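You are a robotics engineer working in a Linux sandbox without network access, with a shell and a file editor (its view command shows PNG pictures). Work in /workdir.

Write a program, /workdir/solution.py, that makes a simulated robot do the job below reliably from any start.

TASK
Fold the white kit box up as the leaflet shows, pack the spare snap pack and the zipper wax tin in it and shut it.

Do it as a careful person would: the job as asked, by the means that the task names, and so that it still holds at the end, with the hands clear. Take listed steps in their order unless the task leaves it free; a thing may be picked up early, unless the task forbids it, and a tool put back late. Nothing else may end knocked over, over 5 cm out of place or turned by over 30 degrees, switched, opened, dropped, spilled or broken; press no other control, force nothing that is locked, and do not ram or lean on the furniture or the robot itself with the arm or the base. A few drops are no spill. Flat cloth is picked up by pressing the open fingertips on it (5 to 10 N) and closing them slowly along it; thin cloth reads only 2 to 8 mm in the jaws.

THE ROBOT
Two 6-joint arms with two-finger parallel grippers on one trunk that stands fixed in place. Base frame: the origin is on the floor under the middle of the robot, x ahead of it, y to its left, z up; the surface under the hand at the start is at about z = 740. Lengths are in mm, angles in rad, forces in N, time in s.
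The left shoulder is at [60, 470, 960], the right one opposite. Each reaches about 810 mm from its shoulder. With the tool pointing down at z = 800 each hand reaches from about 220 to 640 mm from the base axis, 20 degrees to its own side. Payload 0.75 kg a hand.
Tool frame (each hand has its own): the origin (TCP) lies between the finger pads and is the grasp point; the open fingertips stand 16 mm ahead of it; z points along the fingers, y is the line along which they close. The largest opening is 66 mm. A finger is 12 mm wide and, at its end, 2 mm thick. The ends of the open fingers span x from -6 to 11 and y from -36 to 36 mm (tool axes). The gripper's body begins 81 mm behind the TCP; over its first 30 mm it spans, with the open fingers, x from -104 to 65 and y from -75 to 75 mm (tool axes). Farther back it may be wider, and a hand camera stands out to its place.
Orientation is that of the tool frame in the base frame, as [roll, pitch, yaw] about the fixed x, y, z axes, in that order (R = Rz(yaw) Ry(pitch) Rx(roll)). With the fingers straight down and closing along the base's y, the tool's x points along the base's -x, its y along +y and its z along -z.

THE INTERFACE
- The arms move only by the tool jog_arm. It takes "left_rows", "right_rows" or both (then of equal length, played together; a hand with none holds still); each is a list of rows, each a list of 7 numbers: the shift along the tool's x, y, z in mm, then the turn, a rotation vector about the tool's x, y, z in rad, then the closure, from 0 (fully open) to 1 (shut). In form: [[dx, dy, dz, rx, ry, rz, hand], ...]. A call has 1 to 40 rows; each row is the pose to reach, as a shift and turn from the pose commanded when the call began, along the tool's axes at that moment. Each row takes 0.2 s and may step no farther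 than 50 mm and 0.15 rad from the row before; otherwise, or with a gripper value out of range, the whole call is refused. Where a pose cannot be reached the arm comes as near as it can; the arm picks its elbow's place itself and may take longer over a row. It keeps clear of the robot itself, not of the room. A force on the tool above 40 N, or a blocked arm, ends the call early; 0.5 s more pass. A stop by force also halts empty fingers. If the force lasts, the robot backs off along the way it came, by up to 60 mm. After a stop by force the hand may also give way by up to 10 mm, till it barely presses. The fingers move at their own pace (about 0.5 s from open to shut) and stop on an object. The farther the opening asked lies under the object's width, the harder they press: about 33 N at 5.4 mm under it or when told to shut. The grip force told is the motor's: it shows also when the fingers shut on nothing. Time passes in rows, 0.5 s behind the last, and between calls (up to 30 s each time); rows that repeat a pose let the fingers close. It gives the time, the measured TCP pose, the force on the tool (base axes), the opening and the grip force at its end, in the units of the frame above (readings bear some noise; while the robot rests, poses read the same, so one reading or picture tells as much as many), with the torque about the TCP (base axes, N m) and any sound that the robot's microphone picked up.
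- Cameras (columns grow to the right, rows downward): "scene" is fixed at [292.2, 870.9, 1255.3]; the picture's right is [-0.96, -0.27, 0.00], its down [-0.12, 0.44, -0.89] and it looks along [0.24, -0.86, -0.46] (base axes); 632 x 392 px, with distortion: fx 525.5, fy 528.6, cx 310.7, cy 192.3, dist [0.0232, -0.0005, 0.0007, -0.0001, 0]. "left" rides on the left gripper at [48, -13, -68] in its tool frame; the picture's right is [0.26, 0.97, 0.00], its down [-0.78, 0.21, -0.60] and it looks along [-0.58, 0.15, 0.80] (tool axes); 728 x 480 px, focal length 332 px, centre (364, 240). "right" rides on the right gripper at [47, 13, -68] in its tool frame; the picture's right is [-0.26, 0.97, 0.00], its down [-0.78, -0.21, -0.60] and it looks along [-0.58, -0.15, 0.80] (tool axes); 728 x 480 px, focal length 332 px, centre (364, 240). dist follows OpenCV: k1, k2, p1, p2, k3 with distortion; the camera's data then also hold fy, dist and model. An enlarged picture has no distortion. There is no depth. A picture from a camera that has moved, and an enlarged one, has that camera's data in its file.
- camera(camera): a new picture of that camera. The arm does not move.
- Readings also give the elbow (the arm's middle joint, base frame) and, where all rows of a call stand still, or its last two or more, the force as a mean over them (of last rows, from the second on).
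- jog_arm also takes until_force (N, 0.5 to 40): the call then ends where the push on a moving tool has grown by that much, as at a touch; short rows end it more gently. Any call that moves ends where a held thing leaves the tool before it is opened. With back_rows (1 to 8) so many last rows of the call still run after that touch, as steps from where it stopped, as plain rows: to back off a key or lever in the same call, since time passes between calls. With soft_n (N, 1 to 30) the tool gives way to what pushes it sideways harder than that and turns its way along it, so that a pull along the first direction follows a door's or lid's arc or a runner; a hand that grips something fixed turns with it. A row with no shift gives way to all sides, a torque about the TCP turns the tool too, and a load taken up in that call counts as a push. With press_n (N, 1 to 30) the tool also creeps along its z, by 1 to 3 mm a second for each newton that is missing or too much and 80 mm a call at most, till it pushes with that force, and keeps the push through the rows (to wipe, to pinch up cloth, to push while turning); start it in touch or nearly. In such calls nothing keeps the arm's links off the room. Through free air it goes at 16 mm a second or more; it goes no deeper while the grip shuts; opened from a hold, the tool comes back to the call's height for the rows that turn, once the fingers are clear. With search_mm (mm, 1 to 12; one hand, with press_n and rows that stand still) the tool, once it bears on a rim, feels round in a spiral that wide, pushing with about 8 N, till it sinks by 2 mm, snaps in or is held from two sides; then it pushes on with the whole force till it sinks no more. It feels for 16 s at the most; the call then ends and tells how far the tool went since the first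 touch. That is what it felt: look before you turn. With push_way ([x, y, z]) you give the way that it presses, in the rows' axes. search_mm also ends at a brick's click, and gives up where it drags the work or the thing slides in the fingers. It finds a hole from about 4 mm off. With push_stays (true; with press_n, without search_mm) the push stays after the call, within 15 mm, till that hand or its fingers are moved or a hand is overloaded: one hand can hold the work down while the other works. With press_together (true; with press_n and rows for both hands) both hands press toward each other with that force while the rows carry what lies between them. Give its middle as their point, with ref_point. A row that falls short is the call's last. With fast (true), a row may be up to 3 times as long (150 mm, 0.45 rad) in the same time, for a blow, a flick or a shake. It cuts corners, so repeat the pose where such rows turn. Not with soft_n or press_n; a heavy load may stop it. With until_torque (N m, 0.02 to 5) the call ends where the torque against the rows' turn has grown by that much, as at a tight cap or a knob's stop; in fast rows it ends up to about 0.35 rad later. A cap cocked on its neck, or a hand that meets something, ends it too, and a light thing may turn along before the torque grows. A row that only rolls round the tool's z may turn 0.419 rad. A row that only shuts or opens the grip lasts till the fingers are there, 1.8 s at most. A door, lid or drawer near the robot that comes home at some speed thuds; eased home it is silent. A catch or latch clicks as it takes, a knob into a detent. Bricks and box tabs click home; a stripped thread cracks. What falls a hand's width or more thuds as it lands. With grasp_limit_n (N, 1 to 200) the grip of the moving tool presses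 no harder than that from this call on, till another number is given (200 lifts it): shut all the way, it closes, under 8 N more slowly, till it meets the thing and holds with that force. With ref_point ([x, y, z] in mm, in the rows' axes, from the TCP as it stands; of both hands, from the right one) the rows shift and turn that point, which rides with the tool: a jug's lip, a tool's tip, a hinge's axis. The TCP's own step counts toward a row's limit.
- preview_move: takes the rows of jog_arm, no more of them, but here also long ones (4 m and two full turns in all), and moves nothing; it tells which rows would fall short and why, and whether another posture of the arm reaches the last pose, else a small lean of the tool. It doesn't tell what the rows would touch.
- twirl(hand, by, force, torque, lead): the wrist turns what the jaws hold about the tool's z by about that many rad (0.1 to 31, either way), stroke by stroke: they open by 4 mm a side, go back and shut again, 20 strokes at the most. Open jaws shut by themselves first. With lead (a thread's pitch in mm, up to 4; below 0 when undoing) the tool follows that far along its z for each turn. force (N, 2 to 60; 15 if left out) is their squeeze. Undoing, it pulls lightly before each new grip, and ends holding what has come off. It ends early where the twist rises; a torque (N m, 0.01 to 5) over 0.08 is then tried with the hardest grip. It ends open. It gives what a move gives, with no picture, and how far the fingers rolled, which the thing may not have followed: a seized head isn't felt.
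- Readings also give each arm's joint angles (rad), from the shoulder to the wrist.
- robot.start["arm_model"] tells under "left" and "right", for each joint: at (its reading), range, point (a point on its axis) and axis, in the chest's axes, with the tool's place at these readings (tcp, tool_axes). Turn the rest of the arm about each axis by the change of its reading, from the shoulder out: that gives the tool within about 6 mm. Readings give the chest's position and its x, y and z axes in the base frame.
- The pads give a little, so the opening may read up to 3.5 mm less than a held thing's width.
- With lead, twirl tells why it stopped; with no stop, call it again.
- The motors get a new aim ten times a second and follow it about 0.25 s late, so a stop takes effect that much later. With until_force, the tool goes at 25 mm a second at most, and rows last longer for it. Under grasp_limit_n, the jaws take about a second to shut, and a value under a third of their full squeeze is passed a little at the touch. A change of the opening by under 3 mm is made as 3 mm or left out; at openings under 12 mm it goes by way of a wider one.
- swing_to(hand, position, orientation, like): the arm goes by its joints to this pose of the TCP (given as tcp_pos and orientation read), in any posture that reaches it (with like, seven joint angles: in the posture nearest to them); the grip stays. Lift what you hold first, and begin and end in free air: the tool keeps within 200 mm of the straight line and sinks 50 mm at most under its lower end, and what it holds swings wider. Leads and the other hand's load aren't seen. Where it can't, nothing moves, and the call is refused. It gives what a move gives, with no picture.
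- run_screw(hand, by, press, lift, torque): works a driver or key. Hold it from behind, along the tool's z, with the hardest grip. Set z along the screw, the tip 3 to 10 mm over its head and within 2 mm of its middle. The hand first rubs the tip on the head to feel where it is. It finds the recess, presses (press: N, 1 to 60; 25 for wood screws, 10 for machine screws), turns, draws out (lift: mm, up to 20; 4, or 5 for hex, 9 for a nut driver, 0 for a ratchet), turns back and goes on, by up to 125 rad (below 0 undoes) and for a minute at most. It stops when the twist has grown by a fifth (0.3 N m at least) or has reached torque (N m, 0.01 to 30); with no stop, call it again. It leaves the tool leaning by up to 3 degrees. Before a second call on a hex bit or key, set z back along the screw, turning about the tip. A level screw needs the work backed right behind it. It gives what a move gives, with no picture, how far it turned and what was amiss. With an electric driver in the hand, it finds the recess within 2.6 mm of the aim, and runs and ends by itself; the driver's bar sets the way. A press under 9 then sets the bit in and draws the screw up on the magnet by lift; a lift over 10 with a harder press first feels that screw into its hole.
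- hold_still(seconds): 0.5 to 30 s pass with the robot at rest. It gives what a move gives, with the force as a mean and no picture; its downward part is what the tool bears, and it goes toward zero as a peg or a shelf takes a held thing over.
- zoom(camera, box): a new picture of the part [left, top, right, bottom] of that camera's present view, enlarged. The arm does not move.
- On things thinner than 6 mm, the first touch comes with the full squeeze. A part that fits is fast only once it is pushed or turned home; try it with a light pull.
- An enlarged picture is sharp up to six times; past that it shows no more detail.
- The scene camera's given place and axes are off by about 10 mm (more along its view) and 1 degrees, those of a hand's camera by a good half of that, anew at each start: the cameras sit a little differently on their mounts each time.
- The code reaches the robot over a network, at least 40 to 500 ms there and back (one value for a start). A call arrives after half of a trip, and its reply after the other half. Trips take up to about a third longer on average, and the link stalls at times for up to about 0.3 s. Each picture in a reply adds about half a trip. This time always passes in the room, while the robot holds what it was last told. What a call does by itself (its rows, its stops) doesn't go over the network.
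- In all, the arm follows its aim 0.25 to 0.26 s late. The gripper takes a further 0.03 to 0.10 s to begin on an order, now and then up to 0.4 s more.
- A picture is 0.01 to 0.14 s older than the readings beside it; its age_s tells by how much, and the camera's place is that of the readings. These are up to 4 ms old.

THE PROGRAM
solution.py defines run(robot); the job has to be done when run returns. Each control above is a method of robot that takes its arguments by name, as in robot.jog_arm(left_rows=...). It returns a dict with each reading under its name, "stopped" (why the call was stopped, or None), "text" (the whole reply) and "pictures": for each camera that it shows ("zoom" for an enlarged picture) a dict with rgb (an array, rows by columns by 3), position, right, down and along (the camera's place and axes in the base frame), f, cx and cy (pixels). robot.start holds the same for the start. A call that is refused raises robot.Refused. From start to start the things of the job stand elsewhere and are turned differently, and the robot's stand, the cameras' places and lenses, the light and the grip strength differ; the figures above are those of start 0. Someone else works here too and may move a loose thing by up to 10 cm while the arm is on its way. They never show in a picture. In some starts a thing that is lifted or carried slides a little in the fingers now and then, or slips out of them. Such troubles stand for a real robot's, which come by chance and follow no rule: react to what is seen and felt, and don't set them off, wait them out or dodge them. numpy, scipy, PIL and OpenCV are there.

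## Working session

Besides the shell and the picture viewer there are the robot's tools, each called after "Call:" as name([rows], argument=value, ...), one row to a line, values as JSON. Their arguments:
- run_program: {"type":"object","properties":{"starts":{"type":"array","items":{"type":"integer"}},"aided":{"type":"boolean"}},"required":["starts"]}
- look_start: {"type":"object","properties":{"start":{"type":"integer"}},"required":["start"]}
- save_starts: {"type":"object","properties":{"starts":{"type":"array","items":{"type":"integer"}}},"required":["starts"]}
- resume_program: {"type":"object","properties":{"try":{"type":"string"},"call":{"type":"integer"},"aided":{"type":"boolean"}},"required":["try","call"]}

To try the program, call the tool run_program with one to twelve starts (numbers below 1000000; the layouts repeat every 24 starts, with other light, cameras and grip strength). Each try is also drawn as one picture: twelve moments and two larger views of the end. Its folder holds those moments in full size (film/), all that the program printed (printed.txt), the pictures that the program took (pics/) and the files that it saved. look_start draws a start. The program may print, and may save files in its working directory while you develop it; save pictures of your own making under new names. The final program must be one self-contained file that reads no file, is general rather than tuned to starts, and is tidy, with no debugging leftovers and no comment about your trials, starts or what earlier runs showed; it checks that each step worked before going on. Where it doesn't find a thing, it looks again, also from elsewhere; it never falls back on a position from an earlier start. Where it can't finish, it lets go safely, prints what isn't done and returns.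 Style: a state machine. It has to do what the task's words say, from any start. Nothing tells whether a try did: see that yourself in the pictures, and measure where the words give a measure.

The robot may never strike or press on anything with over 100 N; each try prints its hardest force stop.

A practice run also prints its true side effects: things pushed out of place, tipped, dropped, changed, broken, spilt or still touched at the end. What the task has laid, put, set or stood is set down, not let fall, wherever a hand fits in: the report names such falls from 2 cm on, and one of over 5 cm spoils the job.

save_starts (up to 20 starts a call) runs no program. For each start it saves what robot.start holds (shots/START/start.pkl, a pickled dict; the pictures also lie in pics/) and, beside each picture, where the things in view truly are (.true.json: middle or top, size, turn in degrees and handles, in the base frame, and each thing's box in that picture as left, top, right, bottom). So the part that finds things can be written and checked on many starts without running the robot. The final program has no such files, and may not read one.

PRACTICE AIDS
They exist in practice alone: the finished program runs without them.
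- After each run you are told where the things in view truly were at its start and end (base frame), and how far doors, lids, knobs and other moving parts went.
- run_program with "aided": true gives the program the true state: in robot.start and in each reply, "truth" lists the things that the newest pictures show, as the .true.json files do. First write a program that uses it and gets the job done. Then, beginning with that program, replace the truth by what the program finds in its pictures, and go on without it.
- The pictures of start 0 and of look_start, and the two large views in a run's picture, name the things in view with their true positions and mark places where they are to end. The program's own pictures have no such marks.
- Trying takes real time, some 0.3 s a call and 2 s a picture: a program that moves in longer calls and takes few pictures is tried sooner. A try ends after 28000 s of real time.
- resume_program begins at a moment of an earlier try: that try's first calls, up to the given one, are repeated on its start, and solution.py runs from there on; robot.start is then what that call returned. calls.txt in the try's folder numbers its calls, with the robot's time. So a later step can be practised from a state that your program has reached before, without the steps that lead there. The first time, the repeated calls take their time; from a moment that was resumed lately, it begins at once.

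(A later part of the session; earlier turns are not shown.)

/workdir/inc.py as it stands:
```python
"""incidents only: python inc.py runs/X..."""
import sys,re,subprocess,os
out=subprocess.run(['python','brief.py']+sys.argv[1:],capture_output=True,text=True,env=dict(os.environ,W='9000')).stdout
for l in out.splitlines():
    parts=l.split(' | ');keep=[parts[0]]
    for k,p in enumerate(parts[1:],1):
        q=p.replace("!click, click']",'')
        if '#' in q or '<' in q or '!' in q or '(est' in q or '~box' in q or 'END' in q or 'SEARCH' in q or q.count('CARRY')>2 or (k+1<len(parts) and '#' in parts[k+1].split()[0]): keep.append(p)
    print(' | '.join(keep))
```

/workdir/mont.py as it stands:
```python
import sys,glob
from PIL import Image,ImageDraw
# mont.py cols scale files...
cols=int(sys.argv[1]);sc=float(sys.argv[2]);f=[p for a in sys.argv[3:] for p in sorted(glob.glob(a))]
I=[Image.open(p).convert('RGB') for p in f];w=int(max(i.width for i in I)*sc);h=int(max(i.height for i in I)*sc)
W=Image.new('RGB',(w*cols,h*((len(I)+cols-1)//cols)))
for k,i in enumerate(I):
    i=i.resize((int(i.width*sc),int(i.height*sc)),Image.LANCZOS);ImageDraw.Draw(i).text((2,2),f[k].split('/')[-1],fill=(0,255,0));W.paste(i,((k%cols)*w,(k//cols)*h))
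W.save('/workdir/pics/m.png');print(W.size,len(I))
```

```bash
cd /workdir && cat src/rig.py
```

```text
from things import *
# ---8<---
# ---------------------------------------------------------------- moving and looking

HOLD, SLIDE = 13.0, 10.0
# How a lid that has been let go may stand: shut, ajar with its flap inside, or sprung open.
SHUT = {"back": 88, "lid": 93, "flap": 87}
LID_STATES = [SHUT, {"back": 87, "lid": 78, "flap": 95}, {"back": 49, "lid": 46, "flap": 60}, {"back": 45, "lid": 20, "flap": 60}]
# How a front wall that has been rolled may stand: sprung back, or upright.
ROLL_STATES = [{"front": front, "top": 35, "inner": inner} for front in (35, 50) for inner in (55, 75)]
ROLL_STATES.append({"front": 90, "top": 85, "inner": 95})
PARKED = {hand: Step(holding(pointing(-e * 65, 74, 0), TIP * Z, [330, e * 220, 980]), OPEN) for hand, e in zip(HANDS, (1, -1))}


class Rig(Arms):
    """The two arms and the cameras, with what is known of the table and the box."""

    def __init__(self, robot):
        super().__init__(robot)
        self.scene = View(robot.start["pictures"]["scene"], "scene")
        self.calibration = Calibration(self.scene)
        self.box, self.room = Box.at(450, 0, 0), None
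        self.unsure, self.doubted = [], None
        self.items = kit()

    @property
    def obstacles(self):
        return np.vstack([np.empty((0, 3))] + [apply(item.T, item.points) for item in self.lying_about()])

    def lying_about(self):
        return [item for item in self.items if item.T is not None and not item.packed]

    # -- looking

    def picture(self, camera):
        picture = self.take(self.robot.camera(camera=camera))["pictures"][camera]
        view = View(picture, camera, self[camera].q if camera in HANDS else None)
        view.eye = self.calibration.eye(view)
        return view

    def close_up(self, points, margin=25):
        """An enlarged picture of the points from the scene camera."""
        self.scene.eye = self.calibration.eye(self.scene)
        pixels = self.scene.project(points)
        low, high = pixels.min(0) - margin, pixels.max(0) + margin
        frame = np.r_[low, high].clip(0, np.tile(self.scene.size, 2))
        view = View(self.take(self.robot.zoom(camera="scene", box=[int(c) for c in frame]))["pictures"]["zoom"], "scene")
        view.eye = self.calibration.eye(view)
        return view

    def viewpoints(self, hand, count):
        """Poses that show the flat blank to a hand's camera from very different postures of the arm."""
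        poses, other = [], Sweep(OTHER[hand], [self[OTHER[hand]].step])
        for far in (220, 300, 380, 460):
            for u, v, turn, pitch, roll in itertools.product(
                    (-40, 40), (-50, 50, 130), (-60, -30, 0, 30, 60), (55, 70, 85), (0, 60, -60, 110, -110)):
                target = self.box.point(u, v)
                R = pointing(heading_of(target - SHOULDER[hand]) + turn, pitch, roll)
                step = Step(holding(R, apply(MOUNT[hand], far * Z), target), OPEN)
                if (R @ MOUNT[hand][:3, 2])[2] < -0.6 and tip_of(step.T)[2] > TABLE + 95 and self[hand].spare(step.T) > 0.12:
                    if self.roomy(hand, step, 38) and other.leaves(step) > 38:
                        poses.append((joints(hand, step.T), step))
            if far >= 300 and len(poses) > 40:
                break
        chosen = [min(poses, key=lambda p: np.linalg.norm(p[0] - self[hand].q))]
        while len(chosen) < count:
            chosen.append(max(poses, key=lambda p: min(np.linalg.norm((p[0] - c[0]) * [3, 2, 2, 1, 1, 0.5]) for c in chosen)))
        return [step for _, step in min(itertools.permutations(chosen), key=lambda order: np.abs(np.diff(
            [self[hand].q, *(q for q, _ in order), self[hand].q], axis=0)).max(1).sum())]

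    def fit_blank(self, view, box, mm):
        doubt = spread(view.eye[:3, 3] - box.T[:3, 3], 10, 0.04) + np.diag([15, 15, 0.1, 0.001, 0.001, 0.05]) ** 2
        return Fit([view], box, doubt, mm=mm)

    def calibrate(self):
        """Finds the flat blank and the table, and with the blank as a target the errors of the arms and the cameras."""
        self.park(*HANDS)
        calibration, views = self.calibration, [self.picture(camera) for camera in ("scene", *HANDS)]
        guesses = [guess for view in views for guess in search_box(view, self.box, 400, 180)[:2]]
        fit, guess = max(((self.fit_blank(views[0], guess, 30), guess) for guess in guesses), key=lambda pair: pair[0].count)
        if fit.share < 0.5:
            raise Stuck("the flat box is not to be seen")
        calibration.fits = [fit]
        self.box = calibration.solve(guess)
        self.room = Room([self.picture("scene")], self.box)
        first = self.fit_blank(self.close_up(self.box.corners()), self.box, 10)
        calibration.fits = [first]
        for hand in HANDS:
            views = []
            for step in self.viewpoints(hand, 4):
                self.travel(**{hand: step})
                views.append(self.picture(hand))
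                fit = self.fit_blank(views[-1], self.box, 50)
                if fit.share > 0.7 and fit.count > 90:
                    calibration.fits.append(fit)
                    self.box = calibration.solve(self.box)
            calibration.fingers[hand] = fit_fingers(views, self[hand].gap)[:2]
            self.park(hand)
        again = self.close_up(self.box.corners())
        again.eye = first.views[0].eye @ inv(first.views[0].told) @ again.told
        if Fit([again], first.box, np.eye(6) * 1e-8, mm=2).share < max(0.45, 0.7 * first.share):
            raise Stuck("the box was moved while the cameras were being set up")
        self.box = calibration.solve(self.box)
        for hand in HANDS:
            self[hand].offset = calibration.offsets(hand)[0]
        views = [self.picture(camera) for camera in ("scene", *HANDS)] + [copy.copy(fit.views[0]) for fit in calibration.fits[1:]]
        for view in views:
            view.eye = calibration.eye(view)
        self.room = Room(views, self.box)

    def spot(self, item, views):
        """Looks for a thing to pack, first where it was last seen."""
        fits = [item.fit(view, item.T, 6) for view in views if item.T is not None]
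        if max((share for share, _ in fits), default=0) < 0.75:
            fits += [item.locate(view, place) for view in views for place in item.blobs(view, self.room)]
        share, T = max(fits, default=(0, None), key=lambda fit: fit[0])
        item.seen = share > 0.5
        if item.seen:
            item.T = T

    def lookouts(self, target):
        """Poses from which a hand's camera looks down on a point of the table."""
        for hand in sorted(HANDS, key=lambda hand: np.linalg.norm(target - SHOULDER[hand])):
            for turn, pitch in itertools.product((0, 30, -30), (100, 90, 80, 70)):
                R = pointing(heading_of(target - SHOULDER[hand]) + turn, pitch, 0)
                step = self.above(hand, Step(holding(R, apply(MOUNT[hand], [0, -50, 300]), target), OPEN))
                if self.allowed(hand, [step]):
                    yield hand, step

    def look_around(self, last):
        """Views from the hands' cameras: of where something was last seen, and then of the whole table."""
        for target in last + [self.table_point(depth, across) for depth in (120, 270) for across in (-300, 0, 300)]:
            for hand, step in itertools.islice(self.lookouts(target), 1):
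                self.travel(**{hand: step})
                view = self.picture(hand)
                self.park(hand)
                yield view

    def search(self, item):
        for view in self.look_around([] if item.T is None else [item.T[:3, 3]]):
            self.spot(item, [view])
            if item.seen:
                return
        raise Stuck(f"the {item.name} is not to be seen")

    def table_point(self, depth, across):
        """The point of the table that lies so far in from its edge and so far to the robot's left."""
        inward = self.room.inward
        left, ahead = np.array([-inward[1], inward[0]]), (self.room.edge + depth) * inward
        return lift(ahead + left * (across - ahead[1] / left[1]), TABLE)

    def views(self):
        return [self.close_up(np.vstack([self.box.corners(), self.box.point(0, 0, 110)]))] + [self.picture(hand) for hand in HANDS]

    def follow(self):
        """Finds the box near where it should be, and how far the creases are bent that have been worked on."""
        views = self.views()
        others = [self.box.bent(angles) for angles in LID_STATES * ("lid" in self.unsure) + ROLL_STATES * ("inner" in self.unsure)]
        fit = track(views, [self.box] + others, self.unsure)
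        if fit.share > 0.45:
            self.box, self.unsure = fit.box.level(), []
            return views[1:]
        return None

    def look(self):
        """Finds the box, wherever it has got to, and the things to pack."""
        scene = self.picture("scene")
        elsewhere = itertools.chain([scene], self.look_around([self.box.T[:3, 3]]))
        expected = self.box
        while not (views := self.follow()):
            self.box = expected
            if not (view := next(elsewhere, None)):
                self.unsure = [crease for crease, angle in self.box.angles.items() if angle or crease in self.unsure]
                raise Stuck("the box is not to be seen")
            self.box = find_again([view] + [self.picture(hand) for hand in HANDS], expected).box.level()
        self.spot_items([scene] + views)

    def confirm(self):
        """Makes sure that nobody has moved the box while the hands were on their way. A doubt that proved idle is not raised again."""
        if self.doubted and self.box.apart(self.doubted) < 8:
            return
        fit = Fit([self.close_up(self.box.corners())], self.box, ON_TABLE, mm=8)
        if fit.expected > 80 and (fit.share < 0.36 or fit.box.apart(self.box) > 12):
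            self.doubted = self.box
            raise Stuck("the box seems to have been moved")

    def spot_items(self, views):
        for item in self.items:
            self.spot(item, views)

    # -- moving through free air

    def roomy(self, hand, step, margin=8):
        """Whether the hand keeps off the table, the robot's stand, its own shoulder and what stands behind the box."""
        points = apply(step.T, hand_shape(hand, 6 * round(step.gap / 6))[0][:88])
        if points[32:, 2].min() < TABLE + margin or ((points[:, 0] < STAND[0]) & (points[:, 2] < STAND[1])).any():
            return False
        if np.linalg.norm((points - SHOULDER[hand])[:, :2], axis=1).min() < ROUND_SHOULDER:
            return False
        if self.room is None:
            return True
        if points[:, 2].min() < TABLE - 2:
            tips, roots = points[:32].reshape(2, 4, 4, 3).swapaxes(0, 1)[:2]
            fingers = np.linspace(tips, roots, 25)
            if self.room.depth(fingers[fingers[..., 2] < TABLE + 1]).max() > -6:
                return False
        return self.room.depth(points).max() < self.room.back - margin and clearance(hand, step, self.obstacles) > margin

    def allowed(self, hand, steps):
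        return all(self[hand].spare(step.T) > 0 and self.roomy(hand, step) for step in steps)

    def passable(self, hand, way):
        """Whether the hand can come down to the way, go along it without its wrist flipping round, and rise from its end."""
        if not self.allowed(hand, way):
            return False
        first, last = self.above(hand, way[0]), self.above(hand, way[-1])
        return self.allowed(hand, [first, last]) and widest_turn(hand, [first, *way, last]) < math.pi

    def above(self, hand, step, height=None):
        """The same pose, high enough to pass over the box."""
        height = height or max(self.box.corners()[:, 2].max(), TABLE + 25) + 25
        return step.shifted(Z * max(0, height - hand_points(hand, step)[:, 2].min()))

    def route(self, hand, start, goal, straight, height=None):
        """A way over the box that turns the wrist evenly in its joints; straight keeps the fingertips on a line."""
        a, b = joints(hand, start.T), joints(hand, goal.T)
        steps = []
        for t in np.linspace(0, 1, math.ceil(np.abs(b - a).max() / 0.1) + 2)[1:-1]:
            step = Step(forward(hand, a + (b - a) * t), goal.gap)
            shift = straight * (tip_of(blend(start.T, goal.T, t)) - tip_of(step.T))
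            steps.append(self.above(hand, step.shifted(shift), height))
        return steps + [goal]

    def best_route(self, hand, goal, others):
        """The way to the goal that leaves the most room to the other arm at its given steps, and that room."""
        start, taken = self[hand].step, Sweep(OTHER[hand], others)

        def room(way):
            faults = 20 * (widest_turn(hand, [start] + way) > 0.3) + sum(not self.allowed(hand, [step]) for step in way[:-1])
            return min(25, *map(taken.leaves, way)) - 50 * (faults > 0) - faults
        best = (-np.inf, None)
        for straight in (1, 0.5, 0, None):
            way = (self.route(hand, start, goal, straight) if straight is not None else
                   self.route(hand, start, PARKED[hand], 0) + self.route(hand, PARKED[hand], goal, 0))
            best = max(best, (room(way), way), key=lambda option: option[0])
            if best[0] >= 25:
                break
        return best

    def travel(self, **goals):
        """Takes the hands to the goals, together if they have the room, else one after the other."""
        plans = {}
        for first in goals:
            second = OTHER[first]
            room, way = self.best_route(first, goals[first], [self[second].step])
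            if second not in goals:
                plans[room] = [{first: way}]
                continue
            more, last = self.best_route(second, goals[second], [self[first].step] + way)
            if min(room, more) > 15:
                plans = {room: [{first: way, second: last}]}
                break
            more, last = self.best_route(second, goals[second], [goals[first]])
            plans[min(room, more)] = [{first: way}, {second: last}]
        for ways in plans[max(plans)]:
            count = max(map(len, ways.values()))
            if not self.move(230, True, **{hand: way + way[-1:] * (count - len(way)) for hand, way in ways.items()}):
                raise Blocked("an arm was stopped on its way")

    def rise(self, *hands):
        self.move(120, True, **{hand: [self.above(hand, self[hand].step.shifted(Z))] for hand in hands})

    def park(self, *hands):
        self.rise(*hands)
        self.travel(**{hand: PARKED[hand] for hand in hands})

    def approach(self, **goals):
        """Goes over the box to the goals and down to them."""
        self.rise(*goals)
        self.travel(**{hand: self.above(hand, goal) for hand, goal in goals.items()})
        if not any(self[hand].push.any() for hand in HANDS):
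            self.confirm()
        if not self.place(100, **{hand: [goal] for hand, goal in goals.items()}):
            raise Blocked("a hand met something on its way down")

    # -- pressing on the card

    def press(self, force=HOLD, **steps):
        self.approach(**{hand: step.shifted(10 * Z) for hand, step in steps.items()})
        if not self.move(30, **{hand: [step, Step(step.T, step.gap, -force * Z)] for hand, step in steps.items()}):
            raise Blocked("a finger was stopped before it bore on the card")

    def release(self, *hands):
        self.move(40, **{hand: [self[hand].step.shifted(0 * Z), self[hand].step.shifted(10 * Z)] for hand in hands})

    def holder(self, hand, spots, taken, walls):
        """The best way for a hand to press on one of the spots, given best first, clear of the other hand and of the walls."""
        options = []
        for (k, spot), turn, pitch, roll in itertools.product(
                enumerate(spots), (0, -30, 30, -60, 60), (85, 75, 66, 58, 50, 42, 34), (0, 90, -90, 180)):
            options.append((k * 3 + (85 - pitch) / 4 + abs(turn) / 30, spot, turn, pitch, roll))
        best = (-np.inf, None)
        for _, spot, turn, pitch, roll in sorted(options, key=lambda option: option[0]):
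            if self.room.depth(spot) < 15:
                continue
            step = fingertip(pointing(heading_of(spot - SHOULDER[hand]) + turn, pitch, roll), spot)
            if self.passable(hand, [step]):
                rooms = taken.leaves(step), clearance(hand, step, walls)
                if min(rooms) > 6 and (room := min(rooms[0] - 5, rooms[1])) > best[0]:
                    best = (room, step)
                if best[0] > 10.5:
                    break
        if best[1] is None:
            raise Stuck("no room for the holding hand")
        return best[1]

    # -- sliding the box over the table

    def kept_on_table(self, box):
        """The box, shifted so that it keeps off the back of the table and the things on it, and does not tip over its edge."""
        corners, inward = box.corners(), lift(self.room.inward)
        shift = min(0, self.room.back - 3 - self.room.depth(corners).max())
        shift = max(shift, 35 - self.room.depth(box.point(0, 45)),
                    (STAND[0] - 3 - corners[corners[:, 2] > TABLE + 30, 0].min(initial=1e3)) / inward[0])
        box = Box(pose(p=inward * shift) @ box.T, box.angles)
        low = card_points(box)
        low = low[low[:, 2] < TABLE + THICKNESS + 4]
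        for item in self.lying_about():
            away = np.cross(Z, inward) * np.sign(np.cross(Z, inward) @ (box.T[:3, 3] - item.T[:3, 3]))
            ahead, aside = (low - item.T[:3, 3]) @ away, (low - item.T[:3, 3]) @ inward
            near = np.abs(aside) < 55
            shift = away * (np.sqrt(55 ** 2 - aside[near] ** 2) - ahead[near]).max(initial=0)
            box, low = Box(pose(p=shift) @ box.T, box.angles), low + shift
        return box

    def slide_path(self, goal):
        pivot = pose(p=45 * Y)
        a, b = self.box.T @ pivot, goal.T @ pivot
        count = math.ceil(max(np.linalg.norm(a[:3, 3] - b[:3, 3]) / 25, np.linalg.norm(offset(a, b)[3:]) / 0.15))
        path = [self.box]
        for t in np.linspace(0, 1, count + 1)[1:]:
            T = pose(blend(a, b, t)[:3, :3], blend(a, b, min(1, 1.6 * t))[:3, 3])
            path.append(self.kept_on_table(Box(T @ inv(pivot), self.box.angles)))
        return path

    def sliders(self, path):
        """Ways for both hands to keep a fingertip on the card while it follows the path; None if there are none."""
        probes = [path[k] for k in sorted({round(t) for t in np.linspace(0, len(path) - 1, 4)})]
        walls = [standing(box) for box in probes]
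        spots = self.box.flat_spots()

        def steps(hand, boxes, spot, pitch, roll):
            points = [box.point(*spot, 2 * HALF_CARD) for box in boxes]
            return [fingertip(pointing(heading_of(p - SHOULDER[hand]), pitch, roll), p) for p in points]

        def options(hand):
            for spot in spots:
                if min(self.room.depth(box.point(*spot)) for box in path) < 30:
                    continue
                for roll in (0, 90, -90, 180):
                    for pitch in (82, 72, 62, 52):
                        way = steps(hand, probes, spot, pitch, roll)
                        if self.passable(hand, way) and all(clearance(hand, *pair) > 6 for pair in zip(way, walls)):
                            yield way, (spot, pitch, roll)
                            break

        def worth(pair):
            (_, (a, pitch_a, _)), (_, (b, pitch_b, _)) = pair
            return min(math.dist(a, b), 320) + min(pitch_a, pitch_b)
        for (left, one), (right, two) in sorted(itertools.product(*map(options, HANDS)), key=worth, reverse=True):
            if math.dist(one[0], two[0]) > (170 if len(path) > 4 else 90) and all(
                    Sweep("left", [a]).leaves(b) > 18 for a, b in zip(left[::-1], right[::-1])):
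                left, right = steps("left", path, *one), steps("right", path, *two)
                if all(Sweep("left", [a]).leaves(b) > 12 and a.T[1, 3] > b.T[1, 3] - 30 for a, b in zip(left, right)):
                    return {"left": left, "right": right}
        return None

    def puller(self, goal):
        """A path on which one fingertip draws the card by its middle to a place behind the goal, and that hand's way."""
        shift = goal.point(0, 45) + 45 * lift(self.room.inward) - self.box.point(0, 45)
        path = self.slide_path(Box(pose(p=shift) @ self.box.T, goal.angles))
        points = [box.point(0, 45, 2 * HALF_CARD) for box in path]
        hand = min(HANDS, key=lambda hand: np.linalg.norm(points[0] - SHOULDER[hand]))
        ways = ([fingertip(pointing(heading_of(point - SHOULDER[hand]), pitch, roll), point) for point in points]
                for pitch in (82, 72, 62) for roll in (0, 90, -90))
        way = max((list(itertools.takewhile(lambda step: self.allowed(hand, [step]), way)) for way in ways), key=len)
        if len(way) < 3:
            raise Stuck("the hands cannot reach the box together")
        return path[:len(way)], {hand: way}

    def slide(self, goal):
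        """One stroke with a fingertip of each hand on the card. The card lags, so the stroke goes a little past the goal."""
        path = self.slide_path(goal)
        path.append(Box(blend(path[-2].T, path[-1].T, 1.3), goal.angles))
        while not (ways := self.sliders(path)) and len(path) > 2:
            path = path[:max(2, len(path) * 2 // 3)]
        if not ways:
            path, ways = self.puller(goal)
        self.press(SLIDE, **{hand: way[0] for hand, way in ways.items()})
        self.move(60, **{hand: [Step(step.T, 0.0, -SLIDE * Z) for step in way[1:]] for hand, way in ways.items()})
        self.release(*ways)
        self.box = path[-1]
        self.park(*ways)
```

```bash
cd /workdir && ls runs/089_start720001/pics | tail -30; W=1500 python inc.py runs/089_start720001; sed -n 555,582p runs/089_start720001/calls.txt | cut -c1-220
```

```text
570_right.json
570_right.png
576_right.json
576_right.png
582_right.json
582_right.png
596_scene.json
596_scene.png
597_zoom.json
597_zoom.png
598_left.json
598_left.png
599_right.json
599_right.png
610_zoom.json
610_zoom.png
611_left.json
611_left.png
612_right.json
612_right.png
620_right.json
620_right.png
631_scene.json
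631_scene.png
632_zoom.json
632_zoom.png
633_left.json
633_left.png
634_right.json
634_right.png
089_start720001 | side-1@36 SLIDE fit0.08 !stopped in row 22 (right hand): the fo <a finger was stopped.> | gettingonw@72 ~box s-=81 e--=-10 e-+=-9 | side-1#2@81 s-=92 e--=-31 e-+=-31 | takingzipp@478 <the box seems to have been moved.> | gettingonw@481 | takingzipp#2@489 | takingspar@511 !stopped in row 2 (right hand): the for <the spare snap pack is not in the fingers.> | gettingonw#2@518 | takingspar#2@526 | tuckingfla@565 back=90 lid=56 lid=95 flap=85 END done
555 1244.3 s camera
556 1246.6 s jog_arm
557 1251.2 s jog_arm
558 1253.5 s jog_arm
559 1254.6 s jog_arm
560 1255.8 s jog_arm
561 1257.3 s jog_arm
562 1258.4 s jog_arm
563 1259.4 s jog_arm
564 1268.3 s jog_arm
565 1269.8 s jog_arm
566 1270.2 s zoom
567 1270.8 s camera
568 1271.4 s camera
569 1279.5 s jog_arm
570 1280.6 s jog_arm
571 1285.5 s jog_arm
572 1287.6 s jog_arm
573 1288.9 s jog_arm
574 1290.2 s jog_arm
575 1293.4 s jog_arm
576 1293.8 s camera
577 1295.9 s jog_arm
578 1297.0 s jog_arm
579 1303.9 s hold_still
580 1305.4 s jog_arm
581 1306.8 s jog_arm
582 1309.5 s jog_arm
```

```bash
cd /workdir && cat src/motion.py src/things.py
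```

```text
from base import *
# ---8<---
# ---------------------------------------------------------------- arms

HANDS = ("left", "right")
OTHER = {"left": "right", "right": "left"}
SHOULDER = {"left": np.array([60.0, 470, 960]), "right": np.array([60.0, -470, 960])}
UPPER_ARM, FOREARM, WRIST, ELBOW_OFFSET = 305.9, 300.0, 199.8, 0.1965
JOINT_LOW = np.array([-3.05, -1.7, 0.035, -3.05, -1.833, -3.05])
JOINT_HIGH = np.array([3.05, 1.222, 3.107, 3.05, 2.199, 3.05])
STIFFNESS = np.array([43, 265, 227, 10, 37, 10]) * 1000.0
TIP = 16.0
OPEN = 66.0


def joints(hand, T):
    """Joint angles that put the tool at T (elbow up), stretched out where T is too far."""
    R = T[:3, :3]
    w = T[:3, 3] - WRIST * R[:, 2] - SHOULDER[hand]
    azimuth, radius = math.atan2(w[1], w[0]), math.hypot(w[0], w[1])
    d = min(max(math.hypot(radius, w[2]), 50), UPPER_ARM + FOREARM - 1e-6)
    bend = math.acos((d * d - UPPER_ARM ** 2 - FOREARM ** 2) / (2 * UPPER_ARM * FOREARM))
    lean = math.atan2(radius, w[2]) - math.atan2(FOREARM * math.sin(bend), UPPER_ARM + FOREARM * math.cos(bend))
    M = (rot(Z * azimuth) @ rot(Y * (lean + bend))).T @ R
    return np.array([azimuth, lean - ELBOW_OFFSET, bend + ELBOW_OFFSET, math.atan2(M[1, 2], M[0, 2]),
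                     math.acos(min(max(M[2, 2], -1), 1)), math.atan2(M[2, 1], -M[2, 0])])


def chain(hand, q):
    """The axis of each joint, a point on it, and the tool's pose."""
    links = (0 * Z, rot(Y * ELBOW_OFFSET) @ Z * UPPER_ARM, FOREARM * Z, 0 * Z, 0 * Z, WRIST * Z)
    R, p, directions, points = np.eye(3), SHOULDER[hand], [], []
    for angle, axis, link in zip(q, (Z, Y, Y, Z, Y, Z), links):
        directions.append(R @ axis)
        points.append(p)
        R = R @ rot(axis * angle)
        p = p + R @ link
    return np.array(directions), np.array(points), pose(R, p)


def forward(hand, q):
    return chain(hand, q)[2]


def tip_of(T):
    return apply(T, TIP * Z)


def widest_turn(hand, way):
    """The most that a joint turns from one step of a way to the next."""
    return np.abs(np.diff([joints(hand, step.T) for step in way], axis=0)).max()


def trailing(hand, T):
    """How far each joint trails its command by friction, when turning forward and when turning back."""
    radius = np.linalg.norm((T[:3, 3] - SHOULDER[hand])[:2])
    return (np.array([-3.5, 2, -2.5, -5, -4.5, -5]) / 1000,
            np.array([3.2, 6.7 + 0.072 * radius, 15.3, 5, 5, 5]) / 1000)


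class Step:
    """A pose for the tool, with the opening of its fingers and the force that their tips are to push with."""

    def __init__(self, T, gap=None, push=(0, 0, 0)):
        self.T, self.gap, self.push = T, gap, np.array(push, float)

    def toward(self, other, t):
        return Step(blend(self.T, other.T, t), (1 - t) * self.gap + t * other.gap, (1 - t) * self.push + t * other.push)

    def shifted(self, shift):
        return Step(pose(p=shift) @ self.T, self.gap)


class Arm:
    """Keeps track of one arm's command and leads it by the offsets, friction and softness of its joints."""

    def __init__(self, hand, reading):
        self.hand = hand
        self.offset = np.zeros(6)
        self.read(reading)
        self.aim = Step(self.told, self.gap)
        self.push = np.zeros(3)

    def read(self, reading):
        R = Rotation.from_euler("xyz", reading[self.hand + "_orientation"]).as_matrix()
        self.told = pose(R, reading[self.hand + "_tcp_pos"])
        self.q = joints(self.hand, self.told)
        self.gap = reading[self.hand + "_finger_gap"]
        self.force = np.array(reading[self.hand + "_ft_force"], float)

    @property
    def now(self):
        return forward(self.hand, self.q + self.offset)

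    @property
    def tip(self):
        return tip_of(self.now)

    @property
    def step(self):
        return Step(self.now, self.aim.gap, self.push)

    def astray(self):
        """Whether the tool is farther from its command than the softness of the joints explains."""
        D = inv(self.aim.T) @ self.told
        return np.linalg.norm(D[:3, 3]) > 25 or np.linalg.norm(rotvec(D[:3, :3])) > 0.12

    def spare(self, T):
        """How far (rad) the arm is at T from its nearest limit or dead point; negative if T is out of reach."""
        q = joints(self.hand, T)
        told = q - self.offset
        return min((told - JOINT_LOW).min() - 0.08, (JOINT_HIGH - told).min() - 0.08, min(q[4], told[4]) - 0.2,
                   min(q[2], told[2]) - ELBOW_OFFSET - 0.2)

    def loaded(self, step):
        """The joint readings that the motors have to aim at for a step, friction aside."""
        q = joints(self.hand, step.T)
        if step.push.any():
            directions, points, _ = chain(self.hand, q)
            q = q + np.cross(directions, tip_of(step.T) - points) @ step.push / STIFFNESS
        return q - self.offset

    def lead(self, steps):
        """Commands that make the tool pass through the steps."""
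        last = self.loaded(self.step)
        lag = wrap(last - joints(self.hand, self.aim.T))
        self.way = np.zeros(6)
        commands = []
        for step in steps:
            q = self.loaded(step)
            change = wrap(q - last)
            moved = np.abs(change) > 0.0015
            self.way[moved] = np.sign(change[moved])
            last = np.where(moved, q, last)
            ahead, back = trailing(self.hand, step.T)
            lag = np.where(self.way > 0, ahead, np.where(self.way < 0, back, lag))
            commands.append(Step(forward(self.hand, q - lag), step.gap))
        self.push = steps[-1].push
        return commands

    def relearn(self):
        """After a move through free air, the reading tells where the command must lie."""
        ahead, back = trailing(self.hand, self.told)
        lag = np.clip(wrap(self.q - joints(self.hand, self.aim.T)), ahead, back)
        lag = np.where(self.way > 0, ahead, np.where(self.way < 0, back, lag))
        self.aim = Step(forward(self.hand, self.q - lag), self.aim.gap)


def between(paths, mm, rad):
    """Fills in equally long lists of steps so that no hand goes farther than mm or rad at a time."""
    filled = {hand: [] for hand in paths}
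    for i in range(1, len(next(iter(paths.values())))):
        count = 1
        for path in paths.values():
            a, b = path[i - 1], path[i]
            D = inv(a.T) @ b.T
            count = max(count, math.ceil(np.linalg.norm(D[:3, 3]) / mm), math.ceil(np.linalg.norm(b.push - a.push) / 4),
                        math.ceil(np.linalg.norm(rotvec(D[:3, :3])) / rad))
        for hand, path in paths.items():
            filled[hand] += [path[i - 1].toward(path[i], (k + 1) / count) for k in range(count)]
    return filled


class Arms:
    def __init__(self, robot):
        self.robot = robot
        self.arm = {hand: Arm(hand, robot.start) for hand in HANDS}
        self.clicks = 0
        self.take(robot.start)

    def __getitem__(self, hand):
        return self.arm[hand]

    def take(self, reply):
        self.reply = reply
        self.clicks += sum(line.count("click") for line in reply.get("text", "").splitlines() if line.startswith("heard"))
        for hand, arm in self.arm.items():
            if hand + "_tcp_pos" in reply:
                arm.read(reply)
        return reply

    def send(self, commands, **options):
        """Plays commands; returns False if the robot stopped early or ended short of them."""
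        commands = between({hand: [self[hand].aim] + path for hand, path in commands.items()}, 48, 0.145)
        for first in range(0, len(next(iter(commands.values()))), 40):
            rows = {}
            for hand, path in commands.items():
                rows[hand + "_rows"] = []
                for step in path[first:first + 40]:
                    D = inv(self[hand].aim.T) @ step.T
                    row = [*D[:3, 3], *rotvec(D[:3, :3]), np.clip(1 - step.gap / OPEN, 0, 1)]
                    rows[hand + "_rows"].append([float(value) for value in row])
            self.take(self.robot.jog_arm(**rows, **options))
            for hand, path in commands.items():
                self[hand].aim = path[:first + 40][-1]
            if self.reply["stopped"] or "out of reach" in self.reply["text"] and any(self[hand].astray() for hand in commands):
                for hand in commands:
                    self[hand].aim, self[hand].push = Step(self[hand].told, self[hand].aim.gap), np.zeros(3)
                return False
        return True

    def move(self, speed, free=False, **paths):
        """Moves the tools through their lists of steps, at speed in mm/s; free says that they end touching nothing."""
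        paths = {hand: [self[hand].step] + path for hand, path in paths.items()}
        wanted = between(paths, speed * 0.2, min(0.12, 0.02 + speed * 0.001))
        done = self.send({hand: self[hand].lead(path) for hand, path in wanted.items()})
        if done and free:
            for hand in paths:
                self[hand].relearn()
        return done

    def place(self, speed, within=1.5, **paths):
        """A move through free air that is corrected until the fingertips are read at their goal."""
        done = self.move(speed, True, **paths)
        for _ in range(2):
            paths = {hand: path[-1:] for hand, path in paths.items()
                     if np.linalg.norm(self[hand].tip - tip_of(path[-1].T)) > within}
            if not done or not paths:
                break
            done = self.move(speed, True, **paths)
        return done

    def grip(self, hand, gap, **options):
        return self.send({hand: [Step(self[hand].aim.T, gap)]}, **options)

    def wait(self, seconds):
        self.take(self.robot.hold_still(seconds=seconds))
from room import *
# ---8<---
# ---------------------------------------------------------------- the things to pack

THICKNESS = 18.0


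class Item:
    """A flat thing to pack. tint weighs a picture's log colours so that its own colour comes to more than 1."""

    def __init__(self, name, length, width, tint, across):
        self.name, self.width, self.tint, self.across = name, width, np.array(tint), across
        self.round = length == width
        turns = np.arange(20) * math.pi / 10
        outline = np.column_stack([np.cos(turns), np.sin(turns)]) if self.round else block((-1, 1), (-1, 1))
        self.corners = np.vstack([lift(outline * [length / 2, width / 2], z) for z in (0, THICKNESS)])
        self.points = np.vstack([self.corners * [scale, scale, 1] for scale in (1, 0.5)])
        self.T = self.in_box = None
        self.seen = self.put = False

    @property
    def packed(self):
        return self.in_box is not None

    def grasps(self):
        """Poses of the tool in the thing's frame, each with the turns that the thing may then have in the box."""
        for lean, turn in itertools.product((0, 10, -10, 20, -20, 30, -30), range(0, 360, 30 if self.round else 180)):
            yield holding(pointing(turn, 90 + lean, 0), [2.5, 0, TIP], Z * (4 + abs(lean) / 10)), (-turn, 180 - turn)

    def blobs(self, view, room):
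        """Places on the table where the view has a patch of the thing's colour that is not too large for it."""
        mask = (np.log(view.smooth + 8) @ self.tint > 1).astype("u1")
        _, _, stats, centres = cv2.connectedComponentsWithStats(cv2.morphologyEx(mask, cv2.MORPH_CLOSE, np.ones((3, 3))))
        for area, centre in zip(stats[1:, cv2.CC_STAT_AREA], centres[1:]):
            ray = view.eye[:3, :3] @ np.r_[(centre - view.centre) / view.focus, 1]
            far = (TABLE + THICKNESS / 2 - view.eye[2, 3]) / min(ray[2], -1e-6)
            point = view.eye[:3, 3] + far * ray
            if 120 < area * (far / view.focus[0]) ** 2 < 7000 and 0 < room.depth(point) < room.back + 150 and abs(point[1]) < 750:
                yield point[:2]

    def fit(self, view, T, mm=14):
        """The pose near T at which the thing's outline suits the view best, and the share of the outline that is seen."""
        ring = apply(T, lift([(55 * math.cos(a), 55 * math.sin(a)) for a in np.arange(0, 6.28, 0.1)]))
        colours, seen = view.colours(ring[None])
        if seen.sum() < 10:
            return 0.0, T
        unlike = np.log(view.smooth + 8) - np.log(np.median(colours[seen], 0) + 8)
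        shade = np.tanh(1.5 * np.linalg.norm(unlike - 0.75 * unlike.mean(-1, keepdims=True), axis=-1))
        shade[(view.hidden > 0) & (np.log(view.smooth + 8) @ self.tint < 0.7) & (view.camera in HANDS)] = np.nan
        scale = view.focus[0] / np.linalg.norm(T[:3, 3] - view.eye[:3, 3])
        prior, gone = np.diag([15, 15, 0.1, 0.001, 0.001, 0.001 if self.round else 0.5]) ** 2, np.zeros(6)
        for reach in [max(3, scale * mm * k) for k in (1, 0.7, 0.5, 0.3, 0.2, 0.15, 0.15)]:
            corners = apply(T, self.corners)
            rim = corners[cv2.convexHull(view.project(corners).astype("f4"), returnPoints=False)[:, 0]]
            pieces = [(a + (b - a) * t, unit(b - a)) for a, b in zip(rim, np.roll(rim, -1, 0))
                      for t in np.linspace(0, 1, math.ceil(np.linalg.norm(b - a) / 4) + 2)[1:-1]]
            points, along = map(np.array, zip(*pieces))
            _, found, off, worth = find_edges(view, shade, points, along, points - corners.mean(0), reach)
            J = np.hstack([worth, np.cross(points - T[:3, 3], worth)])
            step, _ = robust_step(J[found], off[found], reach, np.linalg.inv(prior), gone)
            T, gone = nudged(T, step), gone + step
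        return (found & (np.abs(off) < max(1, 1.5 * scale))).mean() / max(0.7, view.holds(view.project(points)).mean()), T

    def locate(self, view, place, height=0.0):
        """Fits the thing near a place, however it is turned."""
        away, best = unit(place - view.eye[:2, 3]), (0.0, None)
        for farther, turn in itertools.product((0, 16), [0] if self.round else range(0, 180, 30)):
            T = pose(rot(Z * turn * RAD), [*(place + farther * away), TABLE + height])
            best = max(best, self.fit(view, T), key=lambda fit: fit[0])
            if best[0] > 0.9:
                break
        return best


def kit():
    return [Item("spare snap pack", 68, 46, (-2.2, 0, 2.2), -31), Item("zipper wax tin", 50, 50, (0, 1.4, -1.4), 38)]
```

```bash
cd /workdir && ls runs/089_start720001/pics | grep png | sed -n '/^54/,/^59/p' | head -30; sed -n 511,530p runs/089_start720001/trace.txt | cut -c1-330; python mont.py 3 0.7 runs/089_start720001/pics/559_right.png runs/089_start720001/pics/576_right.png runs/089_start720001/pics/582_right.png
```

```text
(1527, 336) 3sed: can't read runs/089_start720001/trace.txt: No such file or directory
```

View /workdir/pics/m.png

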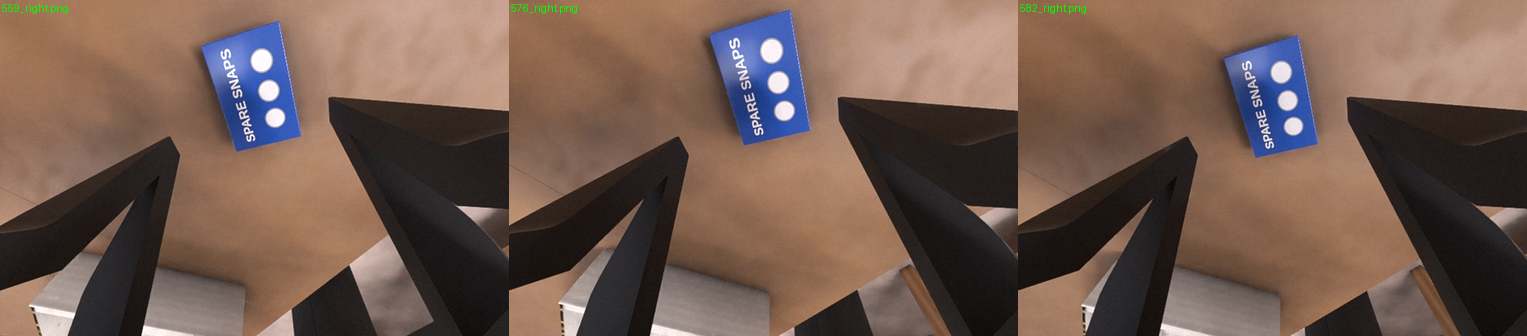

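```bash
cd /workdir && grep -n "" runs/089_start720001/log.txt | sed -n '/taking the spare/,$p' | head -30 | cut -c1-420; cat /tmp/mockall_out.txt | head -5
```

```text
163:#-- taking the spare snap pack 1 call 511
164:    aim True [ 1.5 -5.8  0.3]
165:  ~ 516 spare snap pack [433.0, -338.0, 749.0] -> [485.0, -313.0, 749.0] tilt 0
166:  ! 517 ['stopped in row 2 (right hand): the force on the tool passed its limit at 48 N (the readings are from after the stop); the commanded pose is now the measured one']
167:    probe gap 0.0 F [-1.   0.   3.3] err [ 8.6  5.9 13.6]
168:While packing the snap pack and the tin: the spare snap pack is not in the fingers.
169:#-- getting on with packing the snap pack and the tin 2 call 518
170:look #526 t=1192 front=90 top=90 inner=90 back=39 flap=63 w-=96 w+=97 est:  fit 0.72 moved [ 0.1 -0.4  0.2] tilt 0 true-est [-4.9 -7.8 -0.7]
171:    items [ -6. -16.] [-7. -9.]
172:#== state pack call 526
173:#-- taking the spare snap pack 2 call 526
174:    aim False [ 3.3 -8.7 -0.6]
175:    aim True [-0.4 -0.1  0.2]
176:    probe gap 45.0 F [ 0.2 -0.4  6.2] err [-1.1  0.1 -0.9]
177:  ~ 541 spare snap pack [470.0, -328.0, 749.0] -> [473.0, -330.0, 818.0] tilt 1
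178:  ~ 543 spare snap pack [470.0, -329.0, 821.0] -> [417.0, -55.0, 822.0] tilt 0
179:  ~ 544 spare snap pack [417.0, -55.0, 822.0] -> [418.0, -60.0, 760.0] tilt 0
180:    probe gap 45.0 F [-4.6 -6.7  2.2] err [-0.7  2.   1.6]
181:#shifted spare snap pack [421. -49.]
182:look #555 t=1242 front=90 top=90 inner=90 back=39 flap=63 w-=96 w+=97 est:  fit 0.73 moved [0.3 1.1 0. ] tilt 0 true-est [-5.1 -8.9 -0.8]
183:    items [-6. -9.] [-3. -7.]
184:#== state pack call 555
185:#== state lower call 555
186:#-- lowering the lid 1 call 555
187:    probe gap 0.0 F [-3.9  6.7  3.6] err [-0.1  0.7  0.6]
188:#== state tuck call 565
189:#-- tucking the flap in 1 call 565
190:look #568 t=1270 front=90 top=90 inner=90 back=90 lid=56 flap=63 w-=96 w+=97 est: back=87 lid=59 fit 0.71 moved [-0.1 -3.3 -0.1] tilt 0 true-est [-5.  -7.6 -0.6]
191:    probe gap 0.0 F [-5.  -5.7  2.4] err [ 0.9 -1.4 -1.2]
192:    probe gap 0.0 F [-7.8 15.5 16.9] err [1.1 2.3 7.4]
```

```bash
cd /workdir && cat src/ops.py; cat ed.py; cat inc.py
```

```text
from job import *
from dev import extra
import pickle,time,os
np.set_printoptions(precision=1,suppress=True,linewidth=200)
import builtins,sys
if 'mock' not in sys.argv[0] and os.path.exists('solution.py') and os.getcwd()!='/workdir':
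    _P=builtins.print;_L=open('log.txt','w',buffering=1);builtins.print=lambda *a,**k:_P(*a,file=_L)
NAMES={'front':'front wall','top':'wall top','inner':'inner wall','back':'back wall','lid':'lid','flap':'lid flap'}
for s,n in ((-1,'left'),(1,'right')):
    NAMES['side',s]=n+' side';NAMES['wing',s]=n+' lid wing';NAMES['ear',s,-1]=n+' front ear';NAMES['ear',s,1]=n+' back ear'
def short(k): return k if isinstance(k,str) else k[0][0]+''.join('-+'[x>0] for x in k[1:])
def packv(v):
    d={k:x for k,x in v.__dict__.items() if k not in('smooth','hidden','shade','rgb','pallor')};d['png']=cv2.imencode('.png',v.rgb)[1];return d
def unpackv(d):
    v=View(dict(rgb=cv2.imdecode(d['png'],1),f=d['focus'][0],fy=d['focus'][1],cx=d['centre'][0],cy=d['centre'][1],position=d['told'][:3,3],right=d['told'][:3,0],down=d['told'][:3,1],along=d['told'][:3,2]),d['camera'],d['tool']);v.eye=d['eye'];return v
def fmt(A): return ' '.join(f'{short(k)}={v:.0f}' for k,v in A.items() if abs(v)>.9 and not(k[0] in('side','ear') and A.get('inner',0)>80 and abs(v-91)<3.5))
class Ops(Job):
    probing=False;truth=None;t=0;n=0;mock=False;cheat=True;stop=None;cap=1100
    def take(s,r):
        super().take(r)
        if s.truth is None: s.truth={};s.n=-1
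        s.t=r.get('time_s',s.t);s.n+=1
        if s.n>s.cap: raise GiveUp('cap')
        for t in r.get('truth') or []:
            k=t['name'].replace('white kit box ','');o=s.truth.get(k)
            if o and 'centre' in t and k in('white kit box','spare snap pack','zipper wax tin') and (math.dist(o['centre'],t['centre'])>25 or t['tilt']>6 and t['tilt']>o['tilt']+3): print('  ~',s.n,k,o['centre'],'->',t['centre'],'tilt',t['tilt']) if k!='white kit box' or not s.__dict__.get('moving') else 0
            s.truth[k]=t
        if not s.mock and os.getcwd()!='/workdir' and (t:=s.truth.get('white kit box')):
            open('trace.txt','a').write(f"{s.n} {s.t:.0f} {sys._getframe(1).f_code.co_name} {t['centre']} {t['yaw']} tilt {t['tilt']} {fmt(s.true_angles())} | "+' '.join(f"{h[0]} {s[h].tip} g{s[h].gap:.0f} F{s[h].force.round()}" for h in HANDS)+'\n')
        e=[l for l in extra(r) if l.strip()] if 'text' in r else []
        if e and 'time_s' in r and len(r.get('pictures') or [])<2: print('  !',s.n,[l[:160] for l in e])
        return r
    def true_angles(s): return {k:float(s.truth[n]['now']) for k,n in NAMES.items() if n in s.truth}
    def true_error(s):
        t=s.truth.get('white kit box')
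        return f"tilt {t['tilt']} true-est {np.r_[np.array(t['centre'][:2])-s.box.T[:2,3],(t['yaw']-s.box.yaw+90)%180-90]}" if t else ''
    def views(s):
        s.last=super().views();return s.last
    def follow(s):
        if s.mock: s.unsure=[];return [1]
        before,creases=s.box,list(s.unsure)
        import rig;t0=rig.track;got=[]
        rig.track=lambda *a:(got.append(t0(*a)),got[0])[1]
        r=super().follow();rig.track=t0;A=s.true_angles()
        o='est: '+' '.join(f'{short(k)}={v:.0f}' for k,v in got[0].box.angles.items() if k in creases or abs(v-A.get(k,v))>9)+f' fit {got[0].share:.2f}'
        print(f'look #{s.n} t={s.t:.0f}',fmt(A),o,'moved',offset(s.box.T,before.T)[[0,1,5]]/[1,1,RAD],s.true_error())
        pickle.dump(dict(views=[packv(v) for v in s.last],creases=creases,before=before,box=s.box,true=A,truth=s.truth.get('white kit box'),hands={h:s[h].step for h in HANDS},items=[it.T for it in s.items],n=s.n),open('looks.pkl','ab'))
        return r
    def spot_items(s,views):
        if s.mock:
            for it in s.items:
                t=s.truth[it.name];it.seen=True
                if it.T is None: it.T=pose(rot(Z*t['yaw']*RAD),[*t['centre'][:2],TABLE])
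            return
        super().spot_items(views)
        print('    items',*[None if not it.seen else (np.array(s.truth[it.name]['centre'][:2])-it.T[:2,3]).round() if it.name in s.truth else it.T[:2,3].round() for it in s.items])
    def confirm(s):
        if s.mock: return
        import rig;F=rig.Fit;got=[]
        rig.Fit=lambda *a,**k:(got.append(F(*a,**k)),got[0])[1]
        try: super().confirm()
        finally:
            rig.Fit=F
            for f in got: print('    confirm',f.expected,round(f.share,2),offset(f.box.T,s.box.T)[[0,1,5]]/[1,1,RAD])
    def probe(s,hand,step=None):
        if s.mock or not s.truth or not s.probing: print('    probe gap',s[hand].gap,'F',s[hand].force,'err',None if step is None else s[hand].tip-tip_of(step.T));return
        F=s[hand].force;s.picture('scene');print('    probe',fmt(s.true_angles()),s.true_error(),'gap',s[hand].gap,'F',F,'err',None if step is None else s[hand].tip-tip_of(step.T))
    def aim_at(s,hand,item):
        if s.mock: return True
        T=item.T;r=super().aim_at(hand,item);print('    aim',r,None if item.T is None else offset(item.T,T)[[0,1,5]]/[1,1,RAD]);return r
    def attempt(s,what):
        print('#--',what,s.attempts[what]+1,'call',s.n);super().attempt(what)
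    def press(b,force=HOLD,**steps):
        if len(steps)==1:
            for h,st in steps.items(): print('  holder',h,apply(inv(b.box.T),tip_of(st.T))[:2].round(),'pitch',round(math.asin(-st.T[2,2])/RAD))
        super().press(force,**steps)
    def carry(b,goal):
        print('#carry',goal.T[:2,3].round(),round(goal.yaw));b.moving=1;super().carry(goal);print('#c->',b.box.T[:2,3].round(),round(b.box.yaw))
    def slide(b,goal):
        print('#slide',goal.T[:2,3].round(),round(goal.yaw));b.moving=1;super().slide(goal);print('#s->',b.box.T[:2,3].round(),round(b.box.yaw))
    def arrange(b,*a):
        r=super().arrange(*a);b.moving=0;return r
    def fetch(s,item,places):
        print('#fetch',item.name)
        if s.mock: w=s.plan_fetch(item,places)[1][1:]
        super().fetch(item,places)
        if s.mock: item.T=pose(p=tip_of(w[-1].T)-tip_of(w[0].T))@item.T
    def transfer(s,item,places):
        super().transfer(item,places);print('#shifted',item.name,item.T[:2,3].round())
    def puller(s,goal):
        r=super().puller(goal);print('#single',r[0][-1].T[:2,3].round());return r
    def search(s,item):
        print('#search',item.name);super().search(item)
    def roll_front(s):
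        r=super().roll_front();s.clicks+=2*s.mock;return r
    def flap_inside(s):
        if s.mock: return True
        r=super().flap_inside();print('    flap inside',r,fmt(s.true_angles()));return r
    def calibrate(s):
        super().calibrate();print('misfits',s.calibration.misfits,'room',round(heading_of(s.room.inward),1),round(s.room.edge),round(s.room.back))
    def save(s,tag):
        if s.mock: return
        d={k:v for k,v in s.__dict__.items() if k not in('robot','reply','last')};c=d['calibration']=copy.copy(s.calibration);c.fits=[]
        v=d['scene']=copy.copy(s.scene);v.rgb=v.smooth=v.hidden=v.shade=v.pallor=None
        pickle.dump(d,open(f'state_{s.n}.pkl','wb'));print('#== state',tag,'call',s.n)
    @classmethod
    def load(c,robot,path):
        s=c.__new__(c);s.__dict__.update(pickle.load(open(path,'rb')));s.robot=robot;s.reply=robot.start
        for it,new in zip(s.items,kit()):
            it.points=new.points
            if 'in_box' not in it.__dict__: it.in_box=inv(s.box.T)@it.T if it.__dict__['packed'] else None
        s.__dict__={'doubted':None,'unsure':[],'held':None,'blocked':[],'misses':Counter()}|s.__dict__
        return s
def _saving(name):
    def state(s):
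        if name==s.stop: return 'done'
        s.save(name);return getattr(Job,name)(s)
    setattr(Ops,name,state)
for _n in 'sides ears front roll lock wings flap back pack lower tuck shut'.split(): _saving(_n)
def go(robot,path=None,state='survey',**k):
    b=Ops.load(robot,path) if path else Ops(robot);b.__dict__.update(k)
    b.state=state
    try: b.run();print('END done')
    except (Stuck,GiveUp) as e: print('END',e)
    return b
def auto(robot,cands,**k):
    """cands: (run,call,state); picks the one whose arms match the start"""
    def d(c):
        a=pickle.load(open(f'/workdir/runs/{c[0]}/state_{c[1]}.pkl','rb'))
        return abs(a['t']-robot.start['time_s'])
    c=min(cands,key=d);print('resume',c,d(c));return go(robot,f'/workdir/runs/{c[0]}/state_{c[1]}.pkl',c[2],**k)
def sub(f,*pairs):
    s=open('/workdir/src/'+f).read()
    for a,b in pairs:
        if isinstance(a,tuple):
            i=s.index(a[0]);j=s.index(a[1],i) if a[1] else len(s);s=s[:i]+b+s[j:]
        else:
            assert s.count(a)==1,(f,a,s.count(a));s=s.replace(a,b)
    open('/workdir/src/'+f,'w').write(s)
"""incidents only: python inc.py runs/X..."""
import sys,re,subprocess,os
out=subprocess.run(['python','brief.py']+sys.argv[1:],capture_output=True,text=True,env=dict(os.environ,W='9000')).stdout
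for l in out.splitlines():
    parts=l.split(' | ');keep=[parts[0]]
    for k,p in enumerate(parts[1:],1):
        q=p.replace("!click, click']",'')
        if '#' in q or '<' in q or '!' in q or '(est' in q or '~box' in q or 'END' in q or 'SEARCH' in q or q.count('CARRY')>2 or (k+1<len(parts) and '#' in parts[k+1].split()[0]): keep.append(p)
    print(' | '.join(keep))
```

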